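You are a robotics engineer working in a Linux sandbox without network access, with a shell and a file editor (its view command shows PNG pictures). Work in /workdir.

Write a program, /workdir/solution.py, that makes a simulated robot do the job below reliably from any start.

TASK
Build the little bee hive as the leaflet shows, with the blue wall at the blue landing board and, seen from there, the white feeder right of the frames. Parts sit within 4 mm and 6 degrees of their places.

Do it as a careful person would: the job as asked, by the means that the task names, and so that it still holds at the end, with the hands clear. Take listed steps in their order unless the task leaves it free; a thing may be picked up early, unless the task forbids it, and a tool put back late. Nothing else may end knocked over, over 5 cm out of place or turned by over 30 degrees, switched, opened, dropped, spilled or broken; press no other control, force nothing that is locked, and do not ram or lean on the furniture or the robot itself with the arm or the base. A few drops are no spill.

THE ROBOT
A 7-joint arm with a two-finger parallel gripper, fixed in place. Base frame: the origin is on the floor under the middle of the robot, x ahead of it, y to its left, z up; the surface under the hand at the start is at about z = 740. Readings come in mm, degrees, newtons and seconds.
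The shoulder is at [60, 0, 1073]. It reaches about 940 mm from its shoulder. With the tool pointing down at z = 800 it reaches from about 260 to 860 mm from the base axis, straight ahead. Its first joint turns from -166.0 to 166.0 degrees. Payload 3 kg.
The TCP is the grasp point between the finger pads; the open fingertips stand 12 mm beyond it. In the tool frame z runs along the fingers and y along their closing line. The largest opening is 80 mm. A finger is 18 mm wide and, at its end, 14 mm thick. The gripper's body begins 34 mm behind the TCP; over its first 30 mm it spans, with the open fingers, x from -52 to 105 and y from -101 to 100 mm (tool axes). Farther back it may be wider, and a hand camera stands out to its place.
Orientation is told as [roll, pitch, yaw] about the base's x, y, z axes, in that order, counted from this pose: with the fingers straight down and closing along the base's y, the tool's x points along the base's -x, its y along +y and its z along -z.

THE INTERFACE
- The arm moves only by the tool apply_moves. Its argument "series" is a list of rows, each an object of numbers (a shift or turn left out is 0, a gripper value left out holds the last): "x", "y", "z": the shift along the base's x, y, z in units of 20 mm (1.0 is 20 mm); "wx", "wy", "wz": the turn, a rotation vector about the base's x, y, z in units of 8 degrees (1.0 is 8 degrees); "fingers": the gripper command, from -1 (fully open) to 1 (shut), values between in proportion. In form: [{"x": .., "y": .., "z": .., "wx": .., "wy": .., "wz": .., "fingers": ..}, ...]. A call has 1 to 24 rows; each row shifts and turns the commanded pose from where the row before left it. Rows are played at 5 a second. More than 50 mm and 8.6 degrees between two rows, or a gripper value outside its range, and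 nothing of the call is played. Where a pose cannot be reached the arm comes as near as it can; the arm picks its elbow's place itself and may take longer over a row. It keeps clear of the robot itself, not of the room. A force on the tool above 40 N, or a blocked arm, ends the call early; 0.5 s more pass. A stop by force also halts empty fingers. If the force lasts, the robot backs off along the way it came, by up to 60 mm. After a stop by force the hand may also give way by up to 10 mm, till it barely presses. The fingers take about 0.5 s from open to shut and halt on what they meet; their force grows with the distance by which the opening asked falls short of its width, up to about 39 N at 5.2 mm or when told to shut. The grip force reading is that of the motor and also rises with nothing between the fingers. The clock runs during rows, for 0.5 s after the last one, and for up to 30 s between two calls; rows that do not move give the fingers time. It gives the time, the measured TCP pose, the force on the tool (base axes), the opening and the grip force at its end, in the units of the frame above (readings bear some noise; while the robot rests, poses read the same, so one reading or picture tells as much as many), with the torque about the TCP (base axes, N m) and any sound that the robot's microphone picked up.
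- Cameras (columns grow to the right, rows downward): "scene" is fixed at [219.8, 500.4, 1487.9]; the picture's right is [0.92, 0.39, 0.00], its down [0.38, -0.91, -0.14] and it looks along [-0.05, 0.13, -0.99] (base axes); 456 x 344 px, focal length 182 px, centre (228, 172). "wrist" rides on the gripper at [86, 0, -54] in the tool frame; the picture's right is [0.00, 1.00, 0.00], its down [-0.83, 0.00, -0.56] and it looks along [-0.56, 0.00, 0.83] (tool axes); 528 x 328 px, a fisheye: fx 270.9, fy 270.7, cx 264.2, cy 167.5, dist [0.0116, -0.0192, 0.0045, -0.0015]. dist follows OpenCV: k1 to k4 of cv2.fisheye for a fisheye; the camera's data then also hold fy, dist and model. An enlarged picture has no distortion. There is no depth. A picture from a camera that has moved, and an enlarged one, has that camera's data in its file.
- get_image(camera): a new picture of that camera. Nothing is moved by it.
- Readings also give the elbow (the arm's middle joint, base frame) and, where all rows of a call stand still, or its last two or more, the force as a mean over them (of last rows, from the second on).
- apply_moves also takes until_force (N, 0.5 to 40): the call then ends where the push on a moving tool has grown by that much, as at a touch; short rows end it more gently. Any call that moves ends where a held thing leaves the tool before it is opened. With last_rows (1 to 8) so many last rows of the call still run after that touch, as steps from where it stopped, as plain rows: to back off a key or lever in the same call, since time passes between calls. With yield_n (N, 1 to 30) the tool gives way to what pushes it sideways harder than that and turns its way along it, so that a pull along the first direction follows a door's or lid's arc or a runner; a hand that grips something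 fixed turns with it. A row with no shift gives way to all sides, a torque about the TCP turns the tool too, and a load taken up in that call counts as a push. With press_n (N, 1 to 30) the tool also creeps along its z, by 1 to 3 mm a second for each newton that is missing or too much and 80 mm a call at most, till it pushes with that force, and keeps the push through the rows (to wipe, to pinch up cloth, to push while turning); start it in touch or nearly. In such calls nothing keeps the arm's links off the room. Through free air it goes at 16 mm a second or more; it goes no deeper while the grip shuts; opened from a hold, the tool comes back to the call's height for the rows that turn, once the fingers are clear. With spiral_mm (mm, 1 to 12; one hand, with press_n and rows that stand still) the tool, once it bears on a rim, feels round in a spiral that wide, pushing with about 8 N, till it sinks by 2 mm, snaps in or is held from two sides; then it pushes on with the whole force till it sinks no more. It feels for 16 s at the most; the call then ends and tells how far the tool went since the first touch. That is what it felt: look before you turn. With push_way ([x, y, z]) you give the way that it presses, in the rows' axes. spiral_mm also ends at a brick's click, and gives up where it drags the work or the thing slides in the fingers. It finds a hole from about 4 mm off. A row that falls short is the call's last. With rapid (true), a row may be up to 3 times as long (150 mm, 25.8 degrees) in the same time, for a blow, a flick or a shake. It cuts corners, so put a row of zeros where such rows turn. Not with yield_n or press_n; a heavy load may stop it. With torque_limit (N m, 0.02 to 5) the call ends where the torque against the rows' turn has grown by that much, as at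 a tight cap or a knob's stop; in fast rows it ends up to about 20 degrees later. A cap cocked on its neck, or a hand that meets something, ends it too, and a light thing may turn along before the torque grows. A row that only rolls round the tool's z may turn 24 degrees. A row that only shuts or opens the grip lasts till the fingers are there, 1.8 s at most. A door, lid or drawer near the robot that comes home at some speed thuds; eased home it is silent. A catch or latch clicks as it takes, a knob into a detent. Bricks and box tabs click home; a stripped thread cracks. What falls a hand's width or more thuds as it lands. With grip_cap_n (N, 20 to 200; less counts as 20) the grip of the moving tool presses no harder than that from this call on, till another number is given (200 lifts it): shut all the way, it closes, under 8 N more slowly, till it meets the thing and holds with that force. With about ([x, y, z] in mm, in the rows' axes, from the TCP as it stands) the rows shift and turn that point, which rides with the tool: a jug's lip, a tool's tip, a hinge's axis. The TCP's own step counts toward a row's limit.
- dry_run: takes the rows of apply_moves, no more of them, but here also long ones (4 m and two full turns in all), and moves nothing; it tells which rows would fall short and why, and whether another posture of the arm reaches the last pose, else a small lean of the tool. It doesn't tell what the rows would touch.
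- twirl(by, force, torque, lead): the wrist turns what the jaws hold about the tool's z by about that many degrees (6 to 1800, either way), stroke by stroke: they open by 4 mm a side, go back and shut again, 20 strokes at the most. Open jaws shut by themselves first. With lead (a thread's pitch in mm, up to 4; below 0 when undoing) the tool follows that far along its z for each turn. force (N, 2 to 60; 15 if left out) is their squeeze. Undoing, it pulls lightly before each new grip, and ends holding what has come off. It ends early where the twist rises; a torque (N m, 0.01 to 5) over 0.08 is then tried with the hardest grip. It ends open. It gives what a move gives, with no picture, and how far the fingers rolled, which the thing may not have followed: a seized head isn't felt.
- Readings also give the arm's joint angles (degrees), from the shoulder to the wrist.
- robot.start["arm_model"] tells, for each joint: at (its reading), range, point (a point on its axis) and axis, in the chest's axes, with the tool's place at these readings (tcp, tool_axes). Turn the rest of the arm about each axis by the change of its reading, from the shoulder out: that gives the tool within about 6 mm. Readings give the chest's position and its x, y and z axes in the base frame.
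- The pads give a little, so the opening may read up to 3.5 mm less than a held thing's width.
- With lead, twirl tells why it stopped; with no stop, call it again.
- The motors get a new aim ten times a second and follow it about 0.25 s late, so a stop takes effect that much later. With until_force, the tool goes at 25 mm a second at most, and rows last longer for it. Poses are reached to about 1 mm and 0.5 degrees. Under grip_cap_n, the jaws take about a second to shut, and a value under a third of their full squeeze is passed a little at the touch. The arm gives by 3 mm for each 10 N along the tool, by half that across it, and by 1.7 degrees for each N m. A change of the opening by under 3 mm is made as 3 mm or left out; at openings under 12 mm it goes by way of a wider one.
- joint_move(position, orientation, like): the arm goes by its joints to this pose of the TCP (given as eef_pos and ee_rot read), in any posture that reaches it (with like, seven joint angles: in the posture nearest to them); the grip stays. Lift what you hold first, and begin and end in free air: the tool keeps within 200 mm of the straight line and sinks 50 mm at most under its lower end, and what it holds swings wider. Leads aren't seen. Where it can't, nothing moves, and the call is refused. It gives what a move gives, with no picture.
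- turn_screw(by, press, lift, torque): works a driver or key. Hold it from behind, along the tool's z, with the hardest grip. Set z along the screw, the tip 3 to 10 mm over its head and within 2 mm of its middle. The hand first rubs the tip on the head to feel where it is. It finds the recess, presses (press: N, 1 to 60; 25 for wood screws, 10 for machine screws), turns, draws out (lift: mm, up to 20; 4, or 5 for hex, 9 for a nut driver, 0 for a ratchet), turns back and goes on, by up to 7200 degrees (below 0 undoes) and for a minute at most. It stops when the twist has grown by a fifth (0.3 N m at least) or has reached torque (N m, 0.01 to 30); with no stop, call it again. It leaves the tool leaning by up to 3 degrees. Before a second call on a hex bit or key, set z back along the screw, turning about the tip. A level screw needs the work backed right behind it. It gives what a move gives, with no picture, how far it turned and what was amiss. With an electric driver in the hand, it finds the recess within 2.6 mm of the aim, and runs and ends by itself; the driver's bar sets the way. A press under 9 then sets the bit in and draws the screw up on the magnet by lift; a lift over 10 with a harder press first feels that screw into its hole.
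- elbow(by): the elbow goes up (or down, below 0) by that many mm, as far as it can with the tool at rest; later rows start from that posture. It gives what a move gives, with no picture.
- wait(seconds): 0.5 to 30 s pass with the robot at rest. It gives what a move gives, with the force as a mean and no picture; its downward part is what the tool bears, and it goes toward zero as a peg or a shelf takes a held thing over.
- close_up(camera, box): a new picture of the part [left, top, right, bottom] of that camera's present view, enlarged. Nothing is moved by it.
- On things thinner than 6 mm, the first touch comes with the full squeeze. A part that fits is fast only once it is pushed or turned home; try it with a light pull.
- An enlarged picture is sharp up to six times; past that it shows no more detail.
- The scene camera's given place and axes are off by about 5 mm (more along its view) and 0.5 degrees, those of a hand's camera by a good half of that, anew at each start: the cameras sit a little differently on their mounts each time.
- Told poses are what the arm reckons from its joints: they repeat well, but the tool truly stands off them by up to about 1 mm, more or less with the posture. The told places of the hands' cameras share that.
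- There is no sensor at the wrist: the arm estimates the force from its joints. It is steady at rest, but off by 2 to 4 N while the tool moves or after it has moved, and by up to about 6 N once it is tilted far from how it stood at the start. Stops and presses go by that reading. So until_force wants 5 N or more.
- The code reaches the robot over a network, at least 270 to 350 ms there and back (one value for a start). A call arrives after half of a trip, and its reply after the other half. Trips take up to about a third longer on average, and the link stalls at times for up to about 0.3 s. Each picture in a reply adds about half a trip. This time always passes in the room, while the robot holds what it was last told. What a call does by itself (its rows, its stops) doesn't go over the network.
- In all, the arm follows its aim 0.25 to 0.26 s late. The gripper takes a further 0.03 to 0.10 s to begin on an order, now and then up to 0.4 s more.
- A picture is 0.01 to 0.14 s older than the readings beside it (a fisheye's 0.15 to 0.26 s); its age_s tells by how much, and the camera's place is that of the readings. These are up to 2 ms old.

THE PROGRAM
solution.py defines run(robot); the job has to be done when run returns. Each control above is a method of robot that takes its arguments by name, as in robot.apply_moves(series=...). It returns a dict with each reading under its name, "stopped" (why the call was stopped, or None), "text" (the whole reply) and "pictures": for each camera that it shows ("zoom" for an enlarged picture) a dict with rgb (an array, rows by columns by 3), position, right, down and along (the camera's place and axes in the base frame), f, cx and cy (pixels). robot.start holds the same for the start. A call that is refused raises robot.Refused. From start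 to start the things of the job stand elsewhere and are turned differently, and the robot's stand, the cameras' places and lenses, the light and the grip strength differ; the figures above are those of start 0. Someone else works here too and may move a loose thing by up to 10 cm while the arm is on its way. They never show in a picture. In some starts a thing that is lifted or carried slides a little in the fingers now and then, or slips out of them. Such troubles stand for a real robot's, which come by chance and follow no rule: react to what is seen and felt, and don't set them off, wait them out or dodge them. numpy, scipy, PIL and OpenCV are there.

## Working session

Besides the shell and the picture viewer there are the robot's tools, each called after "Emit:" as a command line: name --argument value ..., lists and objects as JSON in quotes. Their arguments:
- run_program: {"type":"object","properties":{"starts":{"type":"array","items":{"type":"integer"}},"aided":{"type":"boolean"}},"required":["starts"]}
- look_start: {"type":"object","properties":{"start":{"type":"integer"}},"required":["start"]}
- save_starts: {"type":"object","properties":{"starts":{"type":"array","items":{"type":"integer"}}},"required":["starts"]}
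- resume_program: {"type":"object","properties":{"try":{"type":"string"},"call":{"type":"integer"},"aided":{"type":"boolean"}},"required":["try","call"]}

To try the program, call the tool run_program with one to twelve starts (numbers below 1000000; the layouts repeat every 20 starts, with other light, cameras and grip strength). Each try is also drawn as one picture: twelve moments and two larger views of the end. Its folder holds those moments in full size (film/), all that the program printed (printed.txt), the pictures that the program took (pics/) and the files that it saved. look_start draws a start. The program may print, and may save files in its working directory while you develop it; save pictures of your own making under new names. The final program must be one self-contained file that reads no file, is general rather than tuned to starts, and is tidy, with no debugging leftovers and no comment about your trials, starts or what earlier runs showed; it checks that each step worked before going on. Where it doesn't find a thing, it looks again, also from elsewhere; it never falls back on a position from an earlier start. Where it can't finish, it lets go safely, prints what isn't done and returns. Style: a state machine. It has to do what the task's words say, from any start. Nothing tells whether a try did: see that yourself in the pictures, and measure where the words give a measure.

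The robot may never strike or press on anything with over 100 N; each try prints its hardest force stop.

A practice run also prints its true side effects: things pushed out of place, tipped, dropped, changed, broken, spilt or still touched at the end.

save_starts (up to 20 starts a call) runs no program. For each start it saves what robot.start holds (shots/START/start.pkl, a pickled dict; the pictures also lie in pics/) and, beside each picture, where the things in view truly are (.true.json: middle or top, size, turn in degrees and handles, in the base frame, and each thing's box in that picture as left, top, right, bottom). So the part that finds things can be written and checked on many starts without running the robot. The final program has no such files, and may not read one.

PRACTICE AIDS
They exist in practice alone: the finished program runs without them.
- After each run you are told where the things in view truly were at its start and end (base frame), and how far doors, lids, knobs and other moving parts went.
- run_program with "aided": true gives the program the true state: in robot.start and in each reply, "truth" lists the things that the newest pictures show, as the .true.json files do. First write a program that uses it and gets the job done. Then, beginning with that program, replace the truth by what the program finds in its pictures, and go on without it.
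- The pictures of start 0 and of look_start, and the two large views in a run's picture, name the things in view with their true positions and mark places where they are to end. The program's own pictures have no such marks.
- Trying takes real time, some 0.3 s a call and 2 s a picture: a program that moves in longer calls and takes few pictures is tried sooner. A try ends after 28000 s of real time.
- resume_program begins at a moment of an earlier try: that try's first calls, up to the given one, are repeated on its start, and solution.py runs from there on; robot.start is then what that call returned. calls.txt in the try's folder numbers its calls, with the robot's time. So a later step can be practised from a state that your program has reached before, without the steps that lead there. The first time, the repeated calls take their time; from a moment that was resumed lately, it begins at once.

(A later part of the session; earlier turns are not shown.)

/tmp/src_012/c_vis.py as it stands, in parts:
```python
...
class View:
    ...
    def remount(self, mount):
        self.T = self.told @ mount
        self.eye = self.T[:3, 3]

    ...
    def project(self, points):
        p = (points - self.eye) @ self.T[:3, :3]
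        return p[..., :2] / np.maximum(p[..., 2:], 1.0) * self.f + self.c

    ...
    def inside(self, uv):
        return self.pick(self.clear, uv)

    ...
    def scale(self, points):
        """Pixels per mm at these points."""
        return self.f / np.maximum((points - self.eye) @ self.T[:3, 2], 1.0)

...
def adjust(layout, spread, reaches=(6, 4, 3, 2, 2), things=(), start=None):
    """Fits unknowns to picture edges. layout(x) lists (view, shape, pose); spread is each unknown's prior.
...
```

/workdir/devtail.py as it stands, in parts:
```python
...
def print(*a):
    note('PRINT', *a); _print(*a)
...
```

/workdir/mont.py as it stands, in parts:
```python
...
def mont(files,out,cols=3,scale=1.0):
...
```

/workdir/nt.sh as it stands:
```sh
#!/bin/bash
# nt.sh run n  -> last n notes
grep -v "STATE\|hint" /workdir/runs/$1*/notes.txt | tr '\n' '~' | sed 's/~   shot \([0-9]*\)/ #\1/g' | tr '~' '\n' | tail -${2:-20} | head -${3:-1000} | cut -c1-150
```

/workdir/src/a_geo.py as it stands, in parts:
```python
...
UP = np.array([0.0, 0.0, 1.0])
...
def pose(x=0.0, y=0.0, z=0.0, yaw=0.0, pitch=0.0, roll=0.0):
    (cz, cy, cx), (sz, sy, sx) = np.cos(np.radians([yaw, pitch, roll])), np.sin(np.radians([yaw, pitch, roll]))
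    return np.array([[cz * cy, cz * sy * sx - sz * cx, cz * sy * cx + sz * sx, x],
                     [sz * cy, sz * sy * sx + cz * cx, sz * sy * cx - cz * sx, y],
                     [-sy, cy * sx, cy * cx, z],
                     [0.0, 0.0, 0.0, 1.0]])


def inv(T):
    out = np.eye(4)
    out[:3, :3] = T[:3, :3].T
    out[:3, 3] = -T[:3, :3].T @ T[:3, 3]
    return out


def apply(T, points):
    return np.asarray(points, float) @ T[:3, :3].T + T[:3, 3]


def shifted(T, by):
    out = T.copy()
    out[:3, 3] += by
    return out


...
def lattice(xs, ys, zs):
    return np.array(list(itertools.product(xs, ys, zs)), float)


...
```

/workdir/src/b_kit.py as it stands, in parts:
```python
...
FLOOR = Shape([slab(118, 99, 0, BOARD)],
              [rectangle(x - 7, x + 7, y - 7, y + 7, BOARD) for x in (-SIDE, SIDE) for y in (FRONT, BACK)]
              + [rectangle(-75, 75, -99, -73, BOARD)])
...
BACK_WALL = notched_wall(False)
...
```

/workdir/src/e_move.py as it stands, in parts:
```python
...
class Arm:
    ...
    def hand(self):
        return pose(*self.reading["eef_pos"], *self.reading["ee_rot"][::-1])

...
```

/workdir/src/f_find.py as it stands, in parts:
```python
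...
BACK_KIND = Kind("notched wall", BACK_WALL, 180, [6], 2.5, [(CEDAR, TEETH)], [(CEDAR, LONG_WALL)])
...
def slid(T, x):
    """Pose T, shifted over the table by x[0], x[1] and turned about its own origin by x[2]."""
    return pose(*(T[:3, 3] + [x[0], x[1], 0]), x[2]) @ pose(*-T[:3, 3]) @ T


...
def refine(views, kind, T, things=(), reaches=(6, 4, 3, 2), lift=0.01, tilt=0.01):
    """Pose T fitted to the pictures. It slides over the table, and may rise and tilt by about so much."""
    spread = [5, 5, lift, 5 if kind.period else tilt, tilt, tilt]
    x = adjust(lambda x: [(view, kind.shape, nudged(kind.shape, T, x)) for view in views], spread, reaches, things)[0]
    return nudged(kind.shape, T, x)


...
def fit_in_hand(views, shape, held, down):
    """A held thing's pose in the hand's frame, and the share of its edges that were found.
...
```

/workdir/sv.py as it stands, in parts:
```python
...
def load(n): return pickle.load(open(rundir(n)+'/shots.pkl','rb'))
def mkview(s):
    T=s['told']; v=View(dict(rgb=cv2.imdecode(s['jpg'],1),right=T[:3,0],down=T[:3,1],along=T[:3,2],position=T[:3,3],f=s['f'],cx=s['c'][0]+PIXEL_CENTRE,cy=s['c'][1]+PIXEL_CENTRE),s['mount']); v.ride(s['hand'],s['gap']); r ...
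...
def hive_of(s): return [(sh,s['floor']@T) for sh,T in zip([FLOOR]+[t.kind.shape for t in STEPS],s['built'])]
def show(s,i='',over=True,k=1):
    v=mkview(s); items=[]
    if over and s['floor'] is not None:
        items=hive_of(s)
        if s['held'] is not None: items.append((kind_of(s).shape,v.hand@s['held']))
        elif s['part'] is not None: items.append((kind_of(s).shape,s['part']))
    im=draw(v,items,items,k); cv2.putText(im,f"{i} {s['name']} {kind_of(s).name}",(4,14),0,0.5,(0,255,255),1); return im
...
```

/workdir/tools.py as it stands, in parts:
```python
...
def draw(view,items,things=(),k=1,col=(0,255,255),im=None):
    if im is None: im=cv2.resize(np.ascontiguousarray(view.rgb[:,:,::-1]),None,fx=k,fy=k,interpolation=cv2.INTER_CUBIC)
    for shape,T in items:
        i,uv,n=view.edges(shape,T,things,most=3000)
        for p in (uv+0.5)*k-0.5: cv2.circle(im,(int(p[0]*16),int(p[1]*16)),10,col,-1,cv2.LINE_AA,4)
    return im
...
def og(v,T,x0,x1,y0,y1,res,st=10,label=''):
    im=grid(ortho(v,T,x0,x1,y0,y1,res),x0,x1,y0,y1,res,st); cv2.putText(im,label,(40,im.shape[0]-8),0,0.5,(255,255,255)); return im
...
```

Emit:
run_program --starts '[41,43,44]'

```text
start 41: the program ran to its end; ended at 750 s after 404 calls; force stops 0; side effects: none; picture: runs/018_start41/film.png
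truly, at the start (base frame, mm): hive floor board middle [415.0, -302.0, 752.0], turned -88.0 degrees; corner post middle [593.0, -210.0, 807.0], turned -90.0 degrees; corner post middle [593.0, -270.0, 807.0], turned 0.0 degrees; corner post middle [593.0, -330.0, 807.0], turned -90.0 degrees; corner post middle [593.0, -390.0, 807.0], turned 0.0 degrees; end wall middle [284.0, -20.0, 798.0], turned -90.0 degrees; end wall middle [330.0, -20.0, 798.0], turned -90.0 degrees; notched wall middle [376.0, -20.0, 798.0], turned -90.0 degrees; entrance wall middle [422.0, -20.0, 798.0], turned -90.0 degrees; comb frame middle [553.0, 84.0, 796.0], turned -90.0 degrees; comb frame middle [553.0, 37.0, 796.0], turned -90.0 degrees; comb frame middle [553.0, -10.0, 796.0], turned -90.0 degrees; comb frame middle [553.0, -57.0, 796.0], turned -90.0 degrees; syrup feeder middle [553.0, -104.0, 798.0], turned -90.0 degrees; entrance block middle [268.0, -378.0, 752.0], turned -131.0 degrees; crown board middle [368.0, -623.0, 751.0], turned -87.0 degrees
truly, at the end (base frame, mm): hive floor board middle [414.0, -302.0, 752.0], turned -88.0 degrees; corner post middle [359.0, -204.0, 807.0], turned 92.0 degrees; corner post middle [366.0, -404.0, 807.0], turned -178.0 degrees; corner post middle [498.0, -399.0, 807.0], turned -88.0 degrees; corner post middle [492.0, -199.0, 807.0], turned 2.0 degrees; end wall middle [284.0, -20.0, 798.0], turned -90.0 degrees; end wall middle [426.0, -202.0, 816.0], turned 3.0 degrees; notched wall middle [495.0, -300.0, 816.0], turned -88.0 degrees; entrance wall middle [422.0, -20.0, 798.0], turned -90.0 degrees; comb frame middle [553.0, 84.0, 796.0], turned -90.0 degrees; comb frame middle [553.0, 37.0, 796.0], turned -90.0 degrees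; comb frame middle [553.0, -10.0, 796.0], turned -90.0 degrees; comb frame middle [553.0, -57.0, 796.0], turned -90.0 degrees; syrup feeder middle [553.0, -104.0, 798.0], turned -90.0 degrees; entrance block middle [268.0, -378.0, 752.0], turned -131.0 degrees; crown board middle [368.0, -623.0, 751.0], turned -87.0 degrees
post: the arm was stopped: the held thing left the tool; the commanded pose is now the measured one
notched wall: it does not go home
notched wall: it does not go home
end wall: there is no way to move it
end wall: there is no way to move it
end wall: there is no way to move it
end wall: there is no way to move it
end wall: there is no way to move it
end wall: there is no way to move it
Not done: end wall, end wall, blue wall, entrance block, frame, frame, frame, frame, feeder, crown board, plug, roof
t=750 cpu=193 shots=95

start 43: the program ran to its end; ended at 1047 s after 620 calls; force stops 0; side effects: none; picture: runs/018_start43/film.png
truly, at the start (base frame, mm): hive floor board middle [443.0, -332.0, 752.0], turned -87.0 degrees; corner post middle [593.0, -260.0, 807.0], turned -90.0 degrees; corner post middle [593.0, -320.0, 807.0], turned 0.0 degrees; corner post middle [593.0, -380.0, 807.0], turned -90.0 degrees; corner post middle [593.0, -440.0, 807.0], turned 0.0 degrees; end wall middle [284.0, -70.0, 798.0], turned -90.0 degrees; end wall middle [330.0, -70.0, 798.0], turned -90.0 degrees; notched wall middle [376.0, -70.0, 798.0], turned -90.0 degrees; entrance wall middle [422.0, -70.0, 798.0], turned -90.0 degrees; comb frame middle [553.0, 34.0, 796.0], turned -90.0 degrees; comb frame middle [553.0, -13.0, 796.0], turned -90.0 degrees; comb frame middle [553.0, -60.0, 796.0], turned -90.0 degrees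; comb frame middle [553.0, -107.0, 796.0], turned -90.0 degrees; syrup feeder middle [553.0, -154.0, 798.0], turned -90.0 degrees; entrance block middle [262.0, -294.0, 752.0], turned 85.0 degrees; crown board middle [387.0, -628.0, 751.0], turned -102.0 degrees
truly, at the end (base frame, mm): hive floor board middle [444.0, -332.0, 752.0], turned -88.0 degrees; corner post middle [388.0, -235.0, 807.0], turned 92.0 degrees; corner post middle [520.0, -229.0, 807.0], turned 2.0 degrees; corner post middle [397.0, -434.0, 807.0], turned -178.0 degrees; entrance wall middle [393.0, -334.0, 816.0], turned -88.0 degrees; entrance block middle [388.0, -334.0, 776.0], turned -88.0 degrees; hive roof middle [458.0, -331.0, 903.0], turned 92.0 degrees
The hive is built.
t=1046 cpu=115 shots=123

start 44: the program ran to its end; ended at 1164 s after 644 calls; force stops 0; side effects: none; picture: runs/018_start44/film.png
truly, at the start (base frame, mm): hive floor board middle [438.0, -400.0, 752.0], turned -90.0 degrees; corner post middle [593.0, -310.0, 807.0], turned -90.0 degrees; corner post middle [593.0, -370.0, 807.0], turned 0.0 degrees; corner post middle [593.0, -430.0, 807.0], turned -90.0 degrees; corner post middle [593.0, -490.0, 807.0], turned 0.0 degrees; end wall middle [284.0, -120.0, 798.0], turned -90.0 degrees; end wall middle [330.0, -120.0, 798.0], turned -90.0 degrees; notched wall middle [376.0, -120.0, 798.0], turned -90.0 degrees; entrance wall middle [422.0, -120.0, 798.0], turned -90.0 degrees; comb frame middle [553.0, -16.0, 796.0], turned -90.0 degrees; comb frame middle [553.0, -63.0, 796.0], turned -90.0 degrees; comb frame middle [553.0, -110.0, 796.0], turned -90.0 degrees; comb frame middle [553.0, -157.0, 796.0], turned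 -90.0 degrees; syrup feeder middle [553.0, -204.0, 798.0], turned -90.0 degrees; entrance block middle [308.0, -242.0, 752.0], turned 82.0 degrees; crown board middle [343.0, -697.0, 751.0], turned -100.0 degrees
truly, at the end (base frame, mm): hive floor board middle [439.0, -399.0, 752.0], turned -90.0 degrees; corner post middle [387.0, -299.0, 808.0], turned 90.0 degrees; corner post middle [520.0, -298.0, 808.0], turned 0.0 degrees; corner post middle [389.0, -499.0, 808.0], turned -179.0 degrees; entrance wall middle [388.0, -399.0, 817.0], turned -90.0 degrees; entrance block middle [383.0, -400.0, 776.0], turned -90.0 degrees; hive roof middle [455.0, -399.0, 904.0], turned -90.0 degrees
The hive is built.
t=1163 cpu=120 shots=127
```

```bash
cd /workdir; ./nt.sh 018_start41 400 | grep -v "^[0-9]* \(held\|hive\|there\|gap\|exam\)" | head -70; grep -c " leg \|refused" runs/018*/notes.txt; grep "refused\|True" runs/018_start4[34]*/notes.txt | grep -v "verify\|seat" | cut -c1-200
```

```text
1 floor 0.9 [412.81,-304.04] #0 #1 #2 #3 #4 #5 #6
27 cal 0.56 [-0.26,-2.69,5.08] 0.94 [0.78,0.91,0.8,0.83] [414.56,-301.35] -88.1 #7 #8
64 refused it found no way there; nothing moved [307.6,-18.,1047.1] [-5.6,-40.8,1.4,156.8,0.7,84.2,-0.8] [294.73,71.06,1044.46] [0.,4.,-69.04] [-33.1,
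64 refused it found no way there; nothing moved [307.6,-18.,1047.1] [-5.6,-40.8,1.4,156.8,0.7,84.2,-0.8] [294.73,71.06,1044.46] [0.,4.,-69.04] [-5.6,-
149 plan post build 0. 0.04 [0.,0.,92.] 0. 0. #29
178 stray [-0.34,0.74,0.]
186 entry [0.,0.] False 9.1 [-0.2,0.3,-0.8] [0.05,-0.03,0.11]
187 slide None 3.7 [0.8,1.2,-0.2] [-0.31,-0.12,0.2]
190 seat True 0.1 [-0.5,1.4,1.2] [-0.18,-0.16,0.15] #33
196 verify True 0.79 [-0.3,0.1,-0.94] -0.43
196 plan post build 0. 0.01 [0.,0.,92.] 0. 0. #34
224 stray [0.93,-0.7,0.]
231 entry [0.,0.] False 9. [0.7,-1.2,0.4] [-0.08,-0.06,0.11]
232 slide None 4.3 [2.2,-2.1,0.7] [-0.34,-0.1,0.11]
235 seat True -0.8 [1.,-1.2,0.2] [-0.21,-0.14,0.04] #38
242 verify True 0.9 [1.18,0.33,-2.54] 0.38
242 plan post build 0. 0. [0.,0.,92.] 0. 0. #39
268 PRINT post: the arm was stopped: the held thing left the tool; the commanded pose is now the measured one
268 dropped from [530.44,-325.6,950.3] rest [592.12,-269.33,764.] #41 #42 #43 #44
283 seek 0.82 [533.23,-322.39,758.02] -48.74 0.31
283 plan post build 0.01 0.01 [0.,0.,92.] 0. 0. #45
334 stray [0.98,-1.94,0.]
341 entry [0.,0.] True 16.48 [0.7,1.,3.] [-0.26,0.03,0.17] #49
345 stray [0.63,-0.97,0.]
353 entry [1.7,0.] True 16.28 [0.4,0.,2.3] [-0.09,-0.08,0.19] #51
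357 stray [0.35,-0.6,0.]
364 entry [-1.7,0.] True 16.18 [-0.4,-0.8,1.3] [-0.06,-0.14,0.15] #53
368 stray [0.16,0.03,0.]
376 entry [0.,1.7] False 8.78 [1.9,-0.8,2.9] [-0.05,-0.1,0.19]
377 slide None 4.28 [0.5,-1.,1.8] [0.05,-0.08,0.21]
380 seat True -1.52 [0.2,-1.4,2.1] [-0.07,-0.03,-0.13] #55
387 verify True 0.89 [-0.37,2.29,-3.52] -0.46 #56 #57 #58 #59
402 seek 0.82 [366.67,-403.51,763.49] -177.76 0.31
402 plan post build 0.01 0.22 [0.,0.,92.] 0. 0. #60
436 stray [-0.31,0.69,0.]
444 entry [0.,0.] False 9.5 [-0.7,1.2,0.6] [0.03,0.21,0.19]
445 slide None 4. [1.,-0.5,2.1] [-0.07,0.01,0.23]
447 seat True -0.9 [0.9,0.5,1.7] [-0.13,-0.02,0.19] #64
454 verify True 0.76 [0.49,0.23,-2.27] 1.12
454 plan notched wall build 2.01 0.04 [0.,0.,86.] 15. 0. #65
491 entry [0.,0.] False 95.93 [0.9,-1.5,0.] [0.09,0.07,0.14] #69
494 slide stopped in row 10: the force on the tool changed by as much as was asked; the commanded pose now lies on the row's line, as far along as the
496 seat True 68.33 [0.,0.4,1.5] [-0.29,-0.04,0.01]
499 PRINT notched wall: it does not go home #70
513 entry [1.7,0.] False 96.71 [0.1,0.7,0.5] [-0.25,0.08,0.07]
519 slide None 2.71 [1.1,1.5,-0.3] [-0.24,0.28,0.13]
521 seat True -2.19 [0.,-0.3,2.5] [-0.31,0.16,0.13]
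528 plan notched wall build 1.98 0.03 [0.,0.,86.] 15. 0. #72
563 entry [1.7,0.] False 98.7 [0.8,2.5,5.7] [-0.66,0.14,0.03] #76
566 slide stopped in row 6: the force on the tool changed by as much as was asked; the commanded pose now lies on the row's line, as far along as the 
568 seat True 84.6 [-0.2,1.9,1.7] [-0.42,0.08,-0.03]
570 PRINT notched wall: it does not go home #77
584 entry [0.,0.] False 95.62 [-0.4,1.4,-0.9] [-0.17,-0.03,0.01]
590 slide None 4.02 [-0.3,-0.5,0.] [-0.1,0.16,0.09]
592 seat True -2.08 [-0.2,0.3,0.2] [-0.17,-0.01,0.04]
600 plan notched wall build 1.97 0.04 [0.,0.,86.] 15. 0. #79
635 entry [-1.7,0.] False 96.32 [1.1,2.4,0.7] [-0.37,0.15,0.17] #83
641 slide None 4.72 [2.5,0.4,-0.5] [-0.19,-0.1,0.]
644 seat True -0.08 [1.8,0.4,-0.3] [-0.11,0.09,0.09] #84
651 verify True 0.7 [-0.1,-0.41,-0.39] 0.35
651 plan end wall build 4.23 0.03 [-30.,0.,99.] 40. 0. #85
688 entry [0.,0.] False 96.2 [0.8,-0.1,-0.3] [-0.13,0.05,0.25] #89
694 slide None 4.5 [-0.8,-1.1,0.7] [-0.26,0.03,0.35]
696 seat True -1.1 [-0.9,0.,0.6] [-0.09,-0.04,0.21] #90
703 verify True 0.47 [0.47,0.47,0.7] 0.9 #91 #92 #93 #94
718 seek 0.61 [424.86,-200.55,868.69] 2.71 179.84
718 PRINT end wall: there is no way to move it
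718 PRINT end wall: there is no way to move it
718 PRINT end wall: there is no way to move it
718 PRINT end wall: there is no way to move it
runs/018_start41/notes.txt:2
runs/018_start43/notes.txt:4
runs/018_start44/notes.txt:9
runs/018_start43/notes.txt:66 refused it found no way there; nothing moved [309.6,-65.2,1047.] [-15.9,-38.8,1.2,155.6,0.6,83.3,-0.8] [312.3,24.6,1044.62] [0.,4.,-79.53] [-46.8,-75.4,41.94,164.45,43.09
runs/018_start43/notes.txt:66 refused it found no way there; nothing moved [309.6,-65.2,1047.] [-15.9,-38.8,1.2,155.6,0.6,83.3,-0.8] [312.3,24.6,1044.62] [0.,4.,-79.53] [-15.9,-38.8,1.2,155.6,0.6,83.3
runs/018_start44/notes.txt:71 refused it found no way there; nothing moved [264.1,-108.7,1047.8] [-26.5,-45.,-1.4,159.2,-0.7,85.7,1.] [288.32,-22.47,1044.6] [0.,4.,-93.13] [-51.1,-77.4,36.15,168.02,38
runs/018_start44/notes.txt:614 refused it found no way there; nothing moved [118.9,-179.1,977.4] [42.7,62.9,-110.8,157.,28.8,104.2,-86.8] [-27.86,-68.1,1043.62] [107.57,49.72,35.52] [24.77,36.57,-100.
runs/018_start44/notes.txt:614 refused it found no way there; nothing moved [118.9,-179.1,977.4] [42.7,62.9,-110.8,157.,28.8,104.2,-86.8] [-21.03,-241.81,1088.87] [135.38,39.14,97.02] [6.65,23.08,-71.
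```

```bash
cd /workdir && grep -n -B12 -A8 "^614 refused" runs/018_start44/notes.txt | cut -c1-260; grep " leg " runs/018*/notes.txt | cut -c1-120; grep "^6[46] refused" runs/018_start41/notes.txt | cut -c1-260
```

```text
318-   shot 71
319-590 there 0.89 [-0.06,-0.07,-0.] -0.03
320-   shot 72
321-593 there 0.89 [0.33,-0.05,-0.] 0.04
322-593 STATE grasp
323-602 gap False 11.5 [0.8,0.41] [1.8,0.6,3.2]
324-602 STATE slide
325-610 STATE choose
326-610 plan entrance block build 3.26 1.13 [0.,-16.5,18.] 30. 0.
327-610 STATE approach
328-612 leg [42.88,62.41,-110.86,157.06,28.64,103.97,-86.28]
329-614 leg [24.77,36.57,-100.82,167.22,-16.4,112.99,-79.86]
330:614 refused it found no way there; nothing moved [118.9,-179.1,977.4] [42.7,62.9,-110.8,157.,28.8,104.2,-86.8] [-27.86,-68.1,1043.62] [107.57,49.72,35.52] [24.77,36.57,-100.82,167.22,-16.4,112.99,-79.86]
331-614 leg [6.65,23.08,-71.14,154.61,-51.66,120.63,-73.44]
332:614 refused it found no way there; nothing moved [118.9,-179.1,977.4] [42.7,62.9,-110.8,157.,28.8,104.2,-86.8] [-21.03,-241.81,1088.87] [135.38,39.14,97.02] [6.65,23.08,-71.14,154.61,-51.66,120.63,-73.44]
333-614 leg [-2.4,-3.98,-48.5,144.37,-63.02,95.55,-70.22]
334-   shot 73
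335-623 there 0.9 [0.25,0.51,-0.] -0.18
336-   shot 74
337-625 there 0.9 [-0.04,0.22,-0.] -0.05
338-625 STATE grasp
339-635 gap False 55.5 [0.5,0.47] [2.6,0.4,2.3]
340-635 STATE lift
runs/018_start43/notes.txt:37 leg [-57.14,33.,-0.1,78.2,-1.34,53.46,-88.9]
runs/018_start43/notes.txt:1006 leg [-53.45,6.53,6.73,105.18,-8.91,62.54,-38.1]
runs/018_start44/notes.txt:578 leg [8.06,0.45,-82.39,131.64,27.31,61.32,-63.95]
runs/018_start44/notes.txt:584 leg [40.19,35.74,-97.1,139.27,48.31,60.11,-25.48]
runs/018_start44/notes.txt:612 leg [42.88,62.41,-110.86,157.06,28.64,103.97,-86.28]
runs/018_start44/notes.txt:614 leg [24.77,36.57,-100.82,167.22,-16.4,112.99,-79.86]
runs/018_start44/notes.txt:614 leg [6.65,23.08,-71.14,154.61,-51.66,120.63,-73.44]
runs/018_start44/notes.txt:614 leg [-2.4,-3.98,-48.5,144.37,-63.02,95.55,-70.22]
64 refused it found no way there; nothing moved [307.6,-18.,1047.1] [-5.6,-40.8,1.4,156.8,0.7,84.2,-0.8] [294.73,71.06,1044.46] [0.,4.,-69.04] [-33.1,-75.91,40.03,165.72,41.49,89.81,45.]
64 refused it found no way there; nothing moved [307.6,-18.,1047.1] [-5.6,-40.8,1.4,156.8,0.7,84.2,-0.8] [294.73,71.06,1044.46] [0.,4.,-69.04] [-5.6,-40.8,1.4,156.8,0.7,84.2,-0.8]
```

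```bash
cd /workdir && grep -m1 " cal " runs/*/notes.txt | cut -c1-140; cat > t32.py <<'E'
from sv import *
def cal2(views,floor,spread,fs):
    f0=[v.f for v in views]
    def layout(x):
        for v,f in zip(views,f0): v.remount(pose(*x[3:9])); v.f=f*(1+x[9]/100)
        return [(v,FLOOR,shifted(slid(floor,x),x[10]*UP)) for v in views]
    x,share,err=adjust(layout,[8,8,2,4,4,8,.5,.5,.5,fs,spread],(14,10,7,5,3,2,2))
    for v,f in zip(views,f0): v.f=f
    return x,share,err
for run in sys.argv[1:]:
    S=load(run); idx=[i for i,s in enumerate(S[:8]) if s['name']=='calibrate']; floor=S[idx[-1]+1]['floor']
    for sp,fs in((1e-3,1e-3),(1e-3,2),(2,1e-3),(2,2)):
        x,share,err=cal2([mkview(S[i]) for i in idx],floor,sp,fs); print(run,x,round(share,3),err[[5,9,10]])
E
OMP_NUM_THREADS=1 python t32.py 018_start41 018_start43 018_start44 014_start23 014_start25 014_start32
```

```text
runs/009_start18/notes.txt:25 cal [-0.62,-1.88,1.11] 0.97 [0.87,0.87,0.87,0.89] [329.62,551.07] -3.12
runs/010_start18/notes.txt:27 cal [-0.62,-2.5,1.08] 0.97 [0.87,0.87,0.86,0.87] [329.44,551.16] -3.13
runs/010_start3/notes.txt:28 cal [1.06,3.88,2.88] 0.93 [0.88,0.89,0.89,0.89] [443.,-331.71] -87.54
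runs/010_start7/notes.txt:27 cal [-1.95,-0.28,0.51] 0.94 [0.89,0.75,0.87,0.89] [557.68,362.67] -48.23
runs/011_start0/notes.txt:26 cal [-0.15,-0.68,1.32] 0.97 [0.86,0.89,0.88,0.89] [275.55,540.72] 91.3
runs/011_start10/notes.txt:28 cal [-3.88,-3.51,-1.74] 0.95 [0.89,0.89,0.88,0.72] [337.86,456.35] -4.34
runs/011_start13/notes.txt:27 cal [0.63,-2.29,-0.8] 0.94 [0.89,0.89,0.89,0.83] [452.23,-438.46] -88.82
runs/011_start2/notes.txt:27 cal [-1.42,-2.27,2.7] 0.91 [0.89,0.87,0.83,0.84] [365.92,519.27] -5.07
runs/011_start3/notes.txt:28 cal [1.38,3.5,2.76] 0.93 [0.89,0.89,0.89,0.89] [442.86,-331.72] -87.58
runs/011_start5/notes.txt:29 cal [-1.15,-2.43,-1.28] 0.97 [0.67,0.89,0.89,0.74] [353.49,455.15] -1.53
runs/012_start0/notes.txt:29 cal [-0.31,-0.36,1.29] 0.97 [0.85,0.88,0.89,0.89] [275.7,540.79] 91.3
runs/012_start6/notes.txt:38 cal [-1.09,-2.11,5.33] 0.97 [0.89,0.88,0.87,0.87] [475.2,444.31] -49.49
runs/014_start21/notes.txt:26 cal 0.91 [1.76,0.25,1.11] 0.95 [0.85,0.91,0.8,0.81] [414.73,-303.01] -88.19
runs/014_start23/notes.txt:27 cal 0.54 [-1.43,-0.48,11.92] 0.96 [0.91,0.91,0.81,0.82] [443.37,-331.76] -87.37
runs/014_start25/notes.txt:27 cal 0.54 [-1.76,0.38,7.77] 0.99 [0.9,0.9,0.91,0.9] [354.68,454.92] -1.53
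runs/014_start32/notes.txt:24 cal 0.76 [1.64,-3.52,3.58] 0.95 [0.9,0.84,0.76] [327.16,605.61] -0.34
runs/018_start41/notes.txt:27 cal 0.56 [-0.26,-2.69,5.08] 0.94 [0.78,0.91,0.8,0.83] [414.56,-301.35] -88.1
runs/018_start43/notes.txt:27 cal 0.91 [0.19,0.21,-2.14] 0.95 [0.8,0.91,0.83,0.85] [443.2,-332.53] -87.52
runs/018_start44/notes.txt:26 cal 0.7 [-2.05,0.88,-6.13] 0.96 [0.77,0.91,0.85,0.82] [437.84,-400.16] -90.
018_start41 [ 0.    0.   -0.   -0.26 -2.7   5.08 -0.11  0.1  -0.12 -0.    0.  ] 0.937 [0.09 0.   0.  ]
018_start41 [-0.   -0.01  0.   -0.26 -2.77  5.35 -0.11  0.1  -0.13 -0.08  0.  ] 0.936 [0.56 0.17 0.  ]
018_start41 [ 0.07 -0.02 -0.   -0.22 -2.07  4.36 -0.11  0.1  -0.08 -0.    0.89] 0.939 [0.19 0.   0.2 ]
018_start41 [ 0.07 -0.04  0.   -0.21 -2.33  5.33 -0.12  0.1  -0.12 -0.33  0.99] 0.939 [0.55 0.17 0.21]
018_start43 [-0.    0.   -0.    0.19  0.21 -2.14  0.2   0.1   0.03 -0.    0.  ] 0.95 [0.08 0.   0.  ]
018_start43 [-0.   -0.    0.    0.2   0.15 -1.97  0.19  0.1   0.02 -0.05  0.  ] 0.95 [0.56 0.17 0.  ]
018_start43 [ 0.05 -0.04 -0.01  0.17  0.79 -2.73  0.2   0.11  0.07 -0.    0.76] 0.95 [0.18 0.   0.2 ]
018_start43 [ 0.05 -0.05  0.    0.25  0.6  -1.72  0.19  0.09  0.02 -0.38  1.03] 0.952 [0.54 0.17 0.22]
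018_start44 [-0.   -0.    0.   -2.05  0.88 -6.13  0.05 -0.18  0.09  0.    0.  ] 0.957 [0.08 0.   0.  ]
018_start44 [ 0.    0.   -0.   -2.05  1.05 -6.74  0.05 -0.18  0.11  0.18  0.  ] 0.956 [0.54 0.16 0.  ]
018_start44 [ 0.03 -0.02 -0.   -2.    1.15 -6.51  0.05 -0.18  0.1   0.    0.43] 0.957 [0.18 0.   0.19]
018_start44 [ 0.03 -0.02 -0.   -2.    1.21 -6.81  0.05 -0.18  0.11  0.1   0.39] 0.957 [0.53 0.16 0.2 ]
014_start23 [ 0.    0.   -0.   -1.43 -0.47 11.93  0.09 -0.13  0.12 -0.    0.  ] 0.958 [0.08 0.   0.  ]
014_start23 [ 0.   -0.    0.   -1.43 -0.48 11.97  0.09 -0.13  0.12 -0.01  0.  ] 0.958 [0.52 0.16 0.  ]
014_start23 [ 0.02 -0.01 -0.   -1.46 -0.05 11.41  0.09 -0.12  0.15 -0.    0.57] 0.96 [0.19 0.   0.19]
014_start23 [ 0.02 -0.01 -0.   -1.45 -0.15 11.74  0.09 -0.13  0.13 -0.11  0.59] 0.96 [0.52 0.17 0.19]
014_start25 [ 0.    0.   -0.   -1.76  0.38  7.78  0.04  0.01  0.25  0.    0.  ] 0.988 [0.08 0.   0.  ]
014_start25 [ 0.    0.01 -0.   -1.79  0.47  7.43  0.04  0.02  0.26  0.11  0.  ] 0.987 [0.54 0.17 0.  ]
014_start25 [ 0.02  0.06  0.   -1.83  0.65  7.32  0.04  0.02  0.26 -0.    0.54] 0.989 [0.17 0.   0.18]
014_start25 [ 0.02  0.06  0.   -1.81  0.62  7.46  0.04  0.02  0.25 -0.05  0.57] 0.99 [0.54 0.18 0.19]
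014_start32 [ 0.   -0.    0.    1.64 -3.52  3.58 -0.14 -0.09 -0.03  0.    0.  ] 0.946 [0.09 0.   0.  ]
014_start32 [ 0.    0.02 -0.    1.69 -3.29  2.64 -0.14 -0.1  -0.01  0.26  0.  ] 0.946 [0.61 0.18 0.  ]
014_start32 [ 0.02  0.03 -0.01  1.7  -2.89  2.81 -0.14 -0.1   0.    0.    0.8 ] 0.947 [0.5  0.   0.55]
014_start32 [ 0.02  0.04 -0.01  1.74 -2.66  1.91 -0.14 -0.1   0.03  0.26  0.78] 0.948 [0.7  0.18 0.56]
```

```bash
cd /workdir && awk '$1>=454 && $1<=720' runs/018_start41/notes.txt | grep -v "STATE\|shot" | sed 's/stopped in row \([0-9]*\):[^[]*\( [-0-9.]* \[\)/STOP\1\2/' | cut -c1-120; python sv.py 018_start41 "[66,68,69,70,71,75,76,77]" 4 0.75
```

```text
454 hive 0. 0.91 [-0.3,0.54] 0.1
454 verify True 0.76 [0.49,0.23,-2.27] 1.12
454 plan notched wall build 2.01 0.04 [0.,0.,86.] 15. 0.
465 there 0.73 [-0.3,-0.56,0.] 0.04
468 there 0.67 [0.15,-0.11,0.] 0.
473 gap False 9. [0.16,0.06] [-1.4,-0.4,2.6]
481 held 0.75 [8.55,-0.84,-6.88] 5.93
481 hive 0. 0.84 [0.74,0.26] 0.1
483 held 0.76 [0.12,-0.89,-0.05] 0.09
483 hive 0. 0.88 [0.1,-0.15] -0.02
491 entry [0.,0.] False 95.93 [0.9,-1.5,0.] [0.09,0.07,0.14]
491 held 0.7 [0.6,-1.02,-0.26] 0.36
494 slide STOP10 69.43 [-0.7,1.1,4.2] [-0.5,-0.03,0.05]
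496 seat True 68.33 [0.,0.4,1.5] [-0.29,-0.04,0.01]
499 PRINT notched wall: it does not go home
504 held 0.79 [-20.87,-0.61,2.9] 12.86
506 held 0.81 [0.01,-0.63,-0.02] 0.15
513 entry [1.7,0.] False 96.71 [0.1,0.7,0.5] [-0.25,0.08,0.07]
519 slide None 2.71 [1.1,1.5,-0.3] [-0.24,0.28,0.13]
521 seat True -2.19 [0.,-0.3,2.5] [-0.31,0.16,0.13]
528 plan notched wall build 1.98 0.03 [0.,0.,86.] 15. 0.
535 there 0.51 [-0.17,-0.03,0.] 0.12
537 there 0.51 [-0.17,0.01,0.] -0.09
546 gap False 9. [0.54,0.31] [0.6,1.2,2.9]
556 held 0.78 [-3.56,-0.85,-1.34] 1.23
556 hive 0. 0.83 [-0.22,-0.2] 0.
558 held 0.76 [-3.46,-1.09,-1.34] 1.3
558 hive 0. 0.83 [0.28,0.62] -0.09
563 entry [1.7,0.] False 98.7 [0.8,2.5,5.7] [-0.66,0.14,0.03]
563 held 0.85 [-6.22,-1.16,-2.13] 0.54
566 slide STOP6 85.1 [0.,0.6,2.5] [-0.31,0.01,-0.05]
568 seat True 84.6 [-0.2,1.9,1.7] [-0.42,0.08,-0.03]
570 PRINT notched wall: it does not go home
575 held 0.84 [-5.39,-0.9,-4.41] 3.49
577 held 0.82 [-0.03,-0.74,0.04] 0.11
584 entry [0.,0.] False 95.62 [-0.4,1.4,-0.9] [-0.17,-0.03,0.01]
590 slide None 4.02 [-0.3,-0.5,0.] [-0.1,0.16,0.09]
592 seat True -2.08 [-0.2,0.3,0.2] [-0.17,-0.01,0.04]
600 plan notched wall build 1.97 0.04 [0.,0.,86.] 15. 0.
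606 there 0.53 [0.57,-0.18,0.] -0.1
608 there 0.49 [1.68,-0.34,0.] -0.1
617 gap False 9. [0.6,0.27] [-0.6,0.1,1.4]
625 held 0.78 [-7.66,-0.69,-0.61] 0.29
625 hive 0. 0.87 [-0.09,-0.23] 0.08
627 held 0.78 [1.21,-0.9,-0.7] 0.74
627 hive 0. 0.84 [-0.2,-0.27] -0.02
635 entry [-1.7,0.] False 96.32 [1.1,2.4,0.7] [-0.37,0.15,0.17]
635 held 0.79 [1.67,-1.02,-0.87] 1.04
641 slide None 4.72 [2.5,0.4,-0.5] [-0.19,-0.1,0.]
644 seat True -0.08 [1.8,0.4,-0.3] [-0.11,0.09,0.09]
651 hive 0. 0.88 [0.21,0.45] -0.01
651 verify True 0.7 [-0.1,-0.41,-0.39] 0.35
651 plan end wall build 4.23 0.03 [-30.,0.,99.] 40. 0.
660 there 0.82 [-0.18,-0.78,0.] 0.04
662 there 0.8 [-0.2,-0.3,-0.] 0.14
672 gap False 9. [0.61,0.3] [0.4,2.9,0.4]
680 held 0.62 [-1.88,-0.74,3.14] 0.61
680 hive 0. 0.81 [-1.06,-0.74] 0.13
682 held 0.57 [-3.12,-0.61,2.95] 0.38
682 hive 0. 0.8 [0.22,0.09] 0.04
688 entry [0.,0.] False 96.2 [0.8,-0.1,-0.3] [-0.13,0.05,0.25]
688 held 0.54 [-4.03,-0.58,4.] 0.78
694 slide None 4.5 [-0.8,-1.1,0.7] [-0.26,0.03,0.35]
696 seat True -1.1 [-0.9,0.,0.6] [-0.09,-0.04,0.21]
703 hive 0. 0.84 [-0.21,-0.11] -0.14
703 verify True 0.47 [0.47,0.47,0.7] 0.9
718 seek 0.61 [424.86,-200.55,868.69] 2.71 179.84
718 hive 0. 0.83 [0.49,0.51] -0.07
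718 PRINT end wall: there is no way to move it
718 PRINT end wall: there is no way to move it
718 PRINT end wall: there is no way to move it
718 PRINT end wall: there is no way to move it
718 PRINT end wall: there is no way to move it
718 PRINT end wall: there is no way to move it
```

View /workdir/pics/m.png

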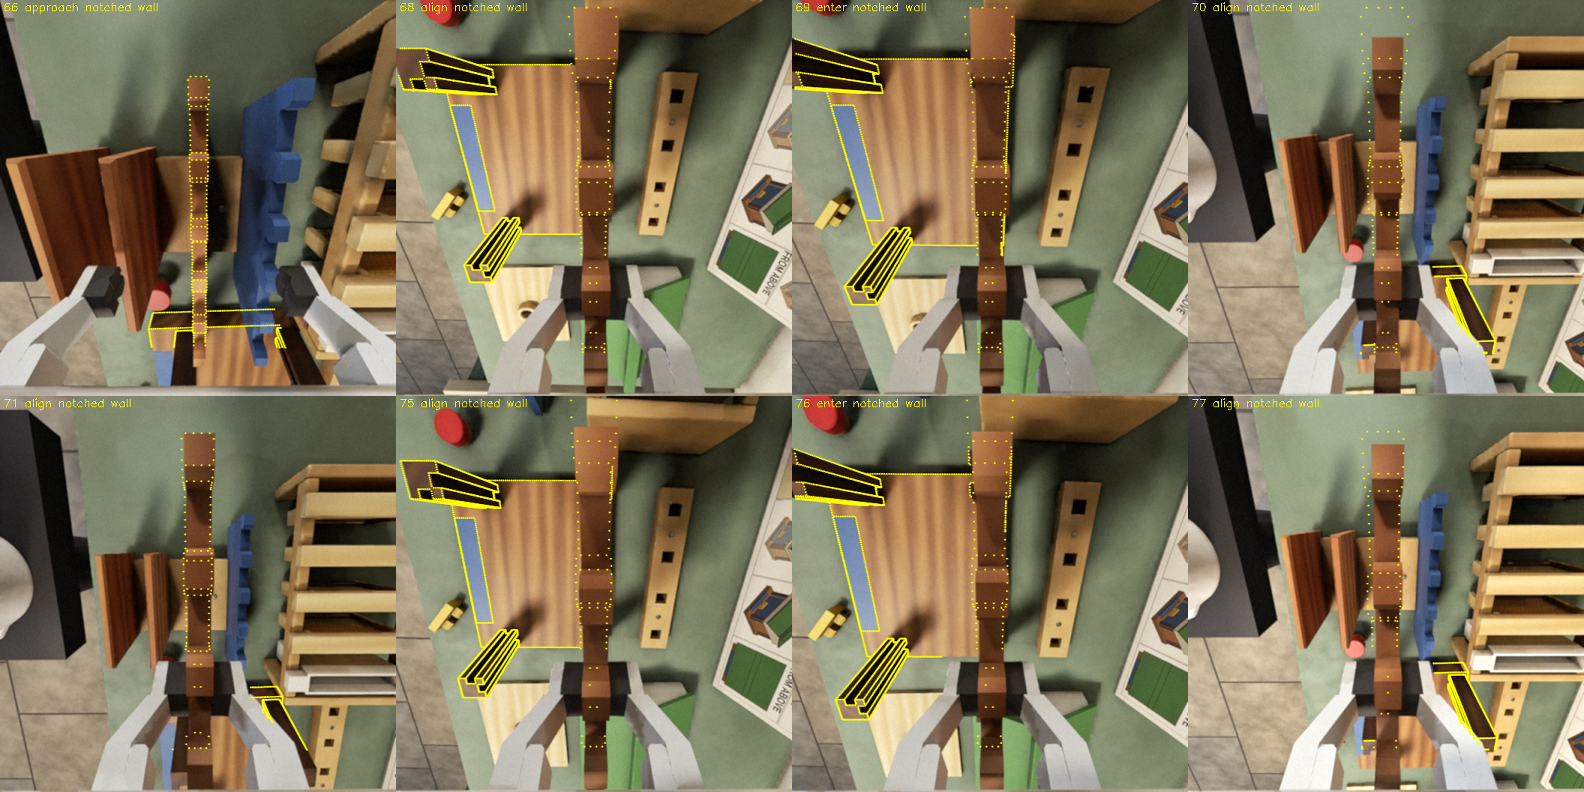

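```bash
cd /workdir && cat > t33.py <<'E'
from sv import *
S=load('018_start41'); ims=[]
for i in (66,73,80):
    im=show(S[i],i,True,2); ims.append(im[:,im.shape[1]//2-130:im.shape[1]//2+130])
for i in (67,68,69):
    s=S[i]; v=mkview(s); looks,share=fit_in_hand([v],BACK_WALL,s['held'],-v.hand[2,:3]); print(i,share,inv(S[67]['held'])@looks)
    im=draw(v,[(BACK_WALL,v.hand@looks)],[],2); ims.append(im[:,im.shape[1]//2-130:im.shape[1]//2+130])
mont(ims,'pics/m.png',6,1)
E
python t33.py
```

```text
67 0.75 [[ 0.99 -0.   -0.1   8.55]
 [ 0.    1.    0.   -0.84]
 [ 0.1  -0.    0.99 -6.88]
 [ 0.    0.    0.    1.  ]]
68 0.7596153846153846 [[ 0.99 -0.   -0.11  8.8 ]
 [ 0.    1.    0.   -0.81]
 [ 0.11 -0.    0.99 -6.96]
 [ 0.    0.    0.    1.  ]]
69 0.6826923076923077 [[ 0.99 -0.   -0.11  9.16]
 [ 0.    1.    0.   -0.93]
 [ 0.11 -0.    0.99 -7.08]
 [ 0.    0.    0.    1.  ]]
```

View /workdir/pics/m.png

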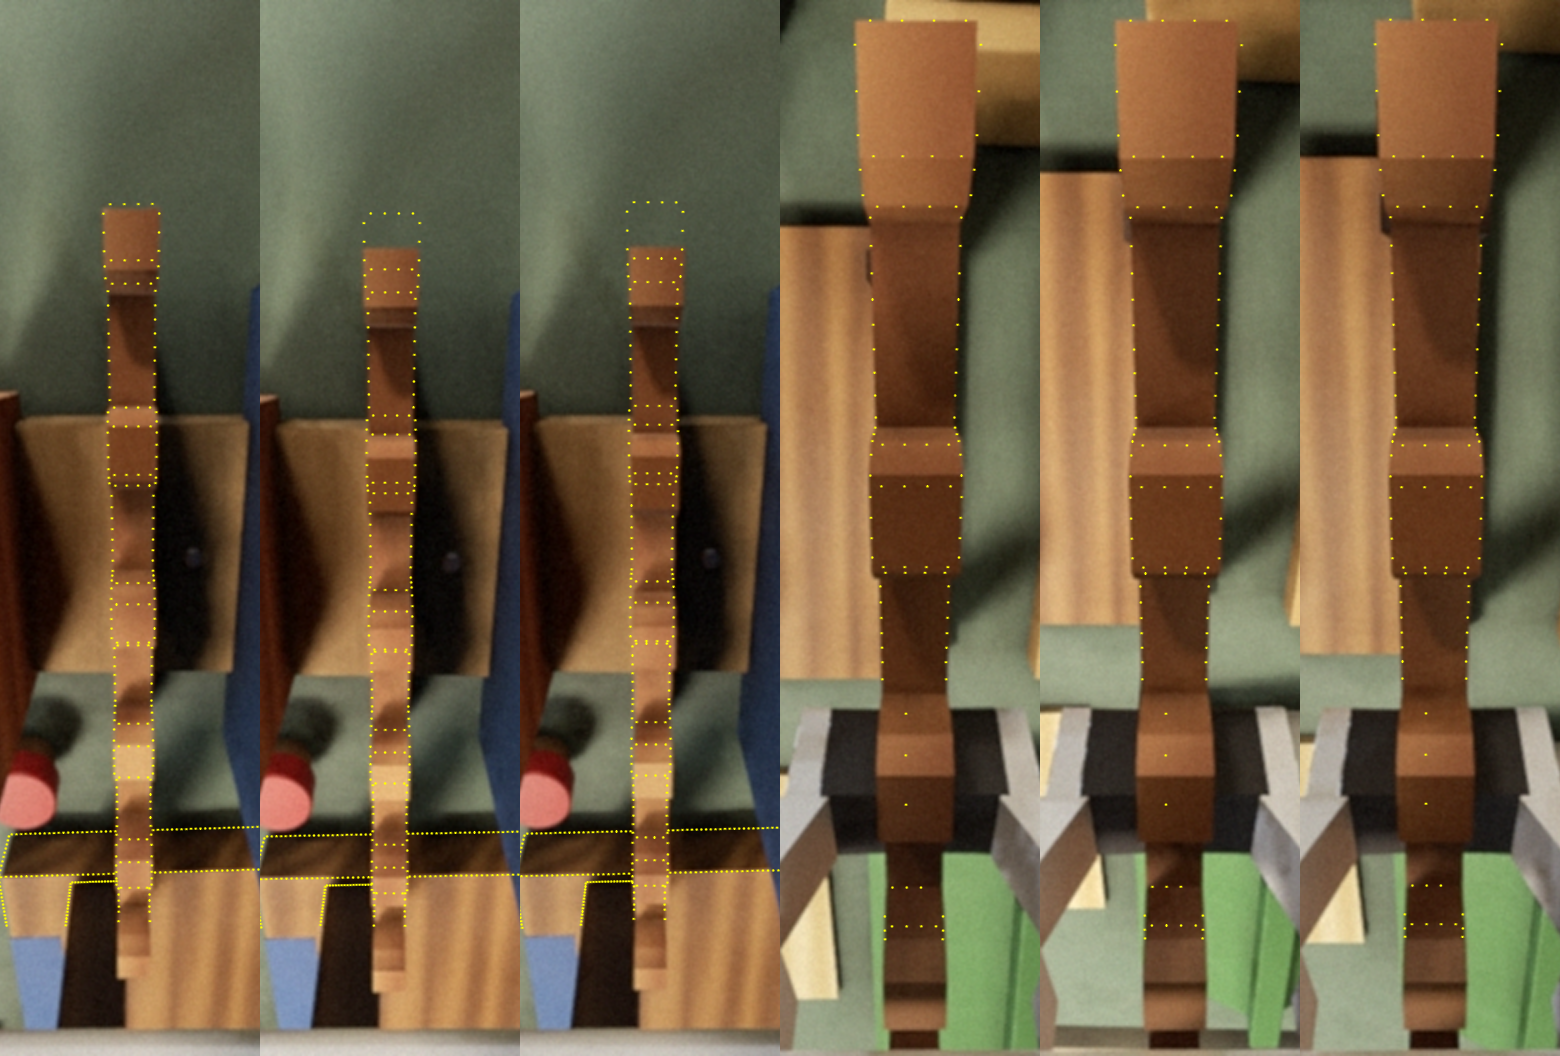

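```bash
cd /workdir && cat > t34.py <<'E'
from sv import *
# best face-on pictures of the built notched wall
C=[]
for run in ('018_start43','018_start44','014_start32','014_start25'):
    S=load(run)
    for i,s in enumerate(S):
        if len(s['built'])<6 or len(s['built'])>9: continue
        T=s['floor']@s['built'][5]; eye=(s['told']@s['mount'])[:3,3]; d=apply(inv(T),eye)-[0,0,100]
        v=mkview(s); pts=apply(T,lattice(np.linspace(-85,85,12),[0],[100]))
        vis=(v.inside(v.project(pts))).mean()
        C.append((abs(d[1])/np.linalg.norm(d)*v.scale(pts).mean()*vis**3,run,i,np.sign(d[1]),T))
C.sort(key=lambda c:-c[0]); ims=[]
for sc,run,i,sg,T in C[:5]:
    s=load(run)[i]; v=mkview(s); T=refine([v],BACK_KIND,T,hive_of(s)[1:5])
    F=T@pose(y=4.5*sg,roll=90)
    im=og(v,F,-100,100,80,112,0.125,5,f'{run} {i} {sc:.1f}'); ims.append(im)
mont(ims,'pics/m.png',1,1)
E
python t34.py
```

```text
(no output)
```

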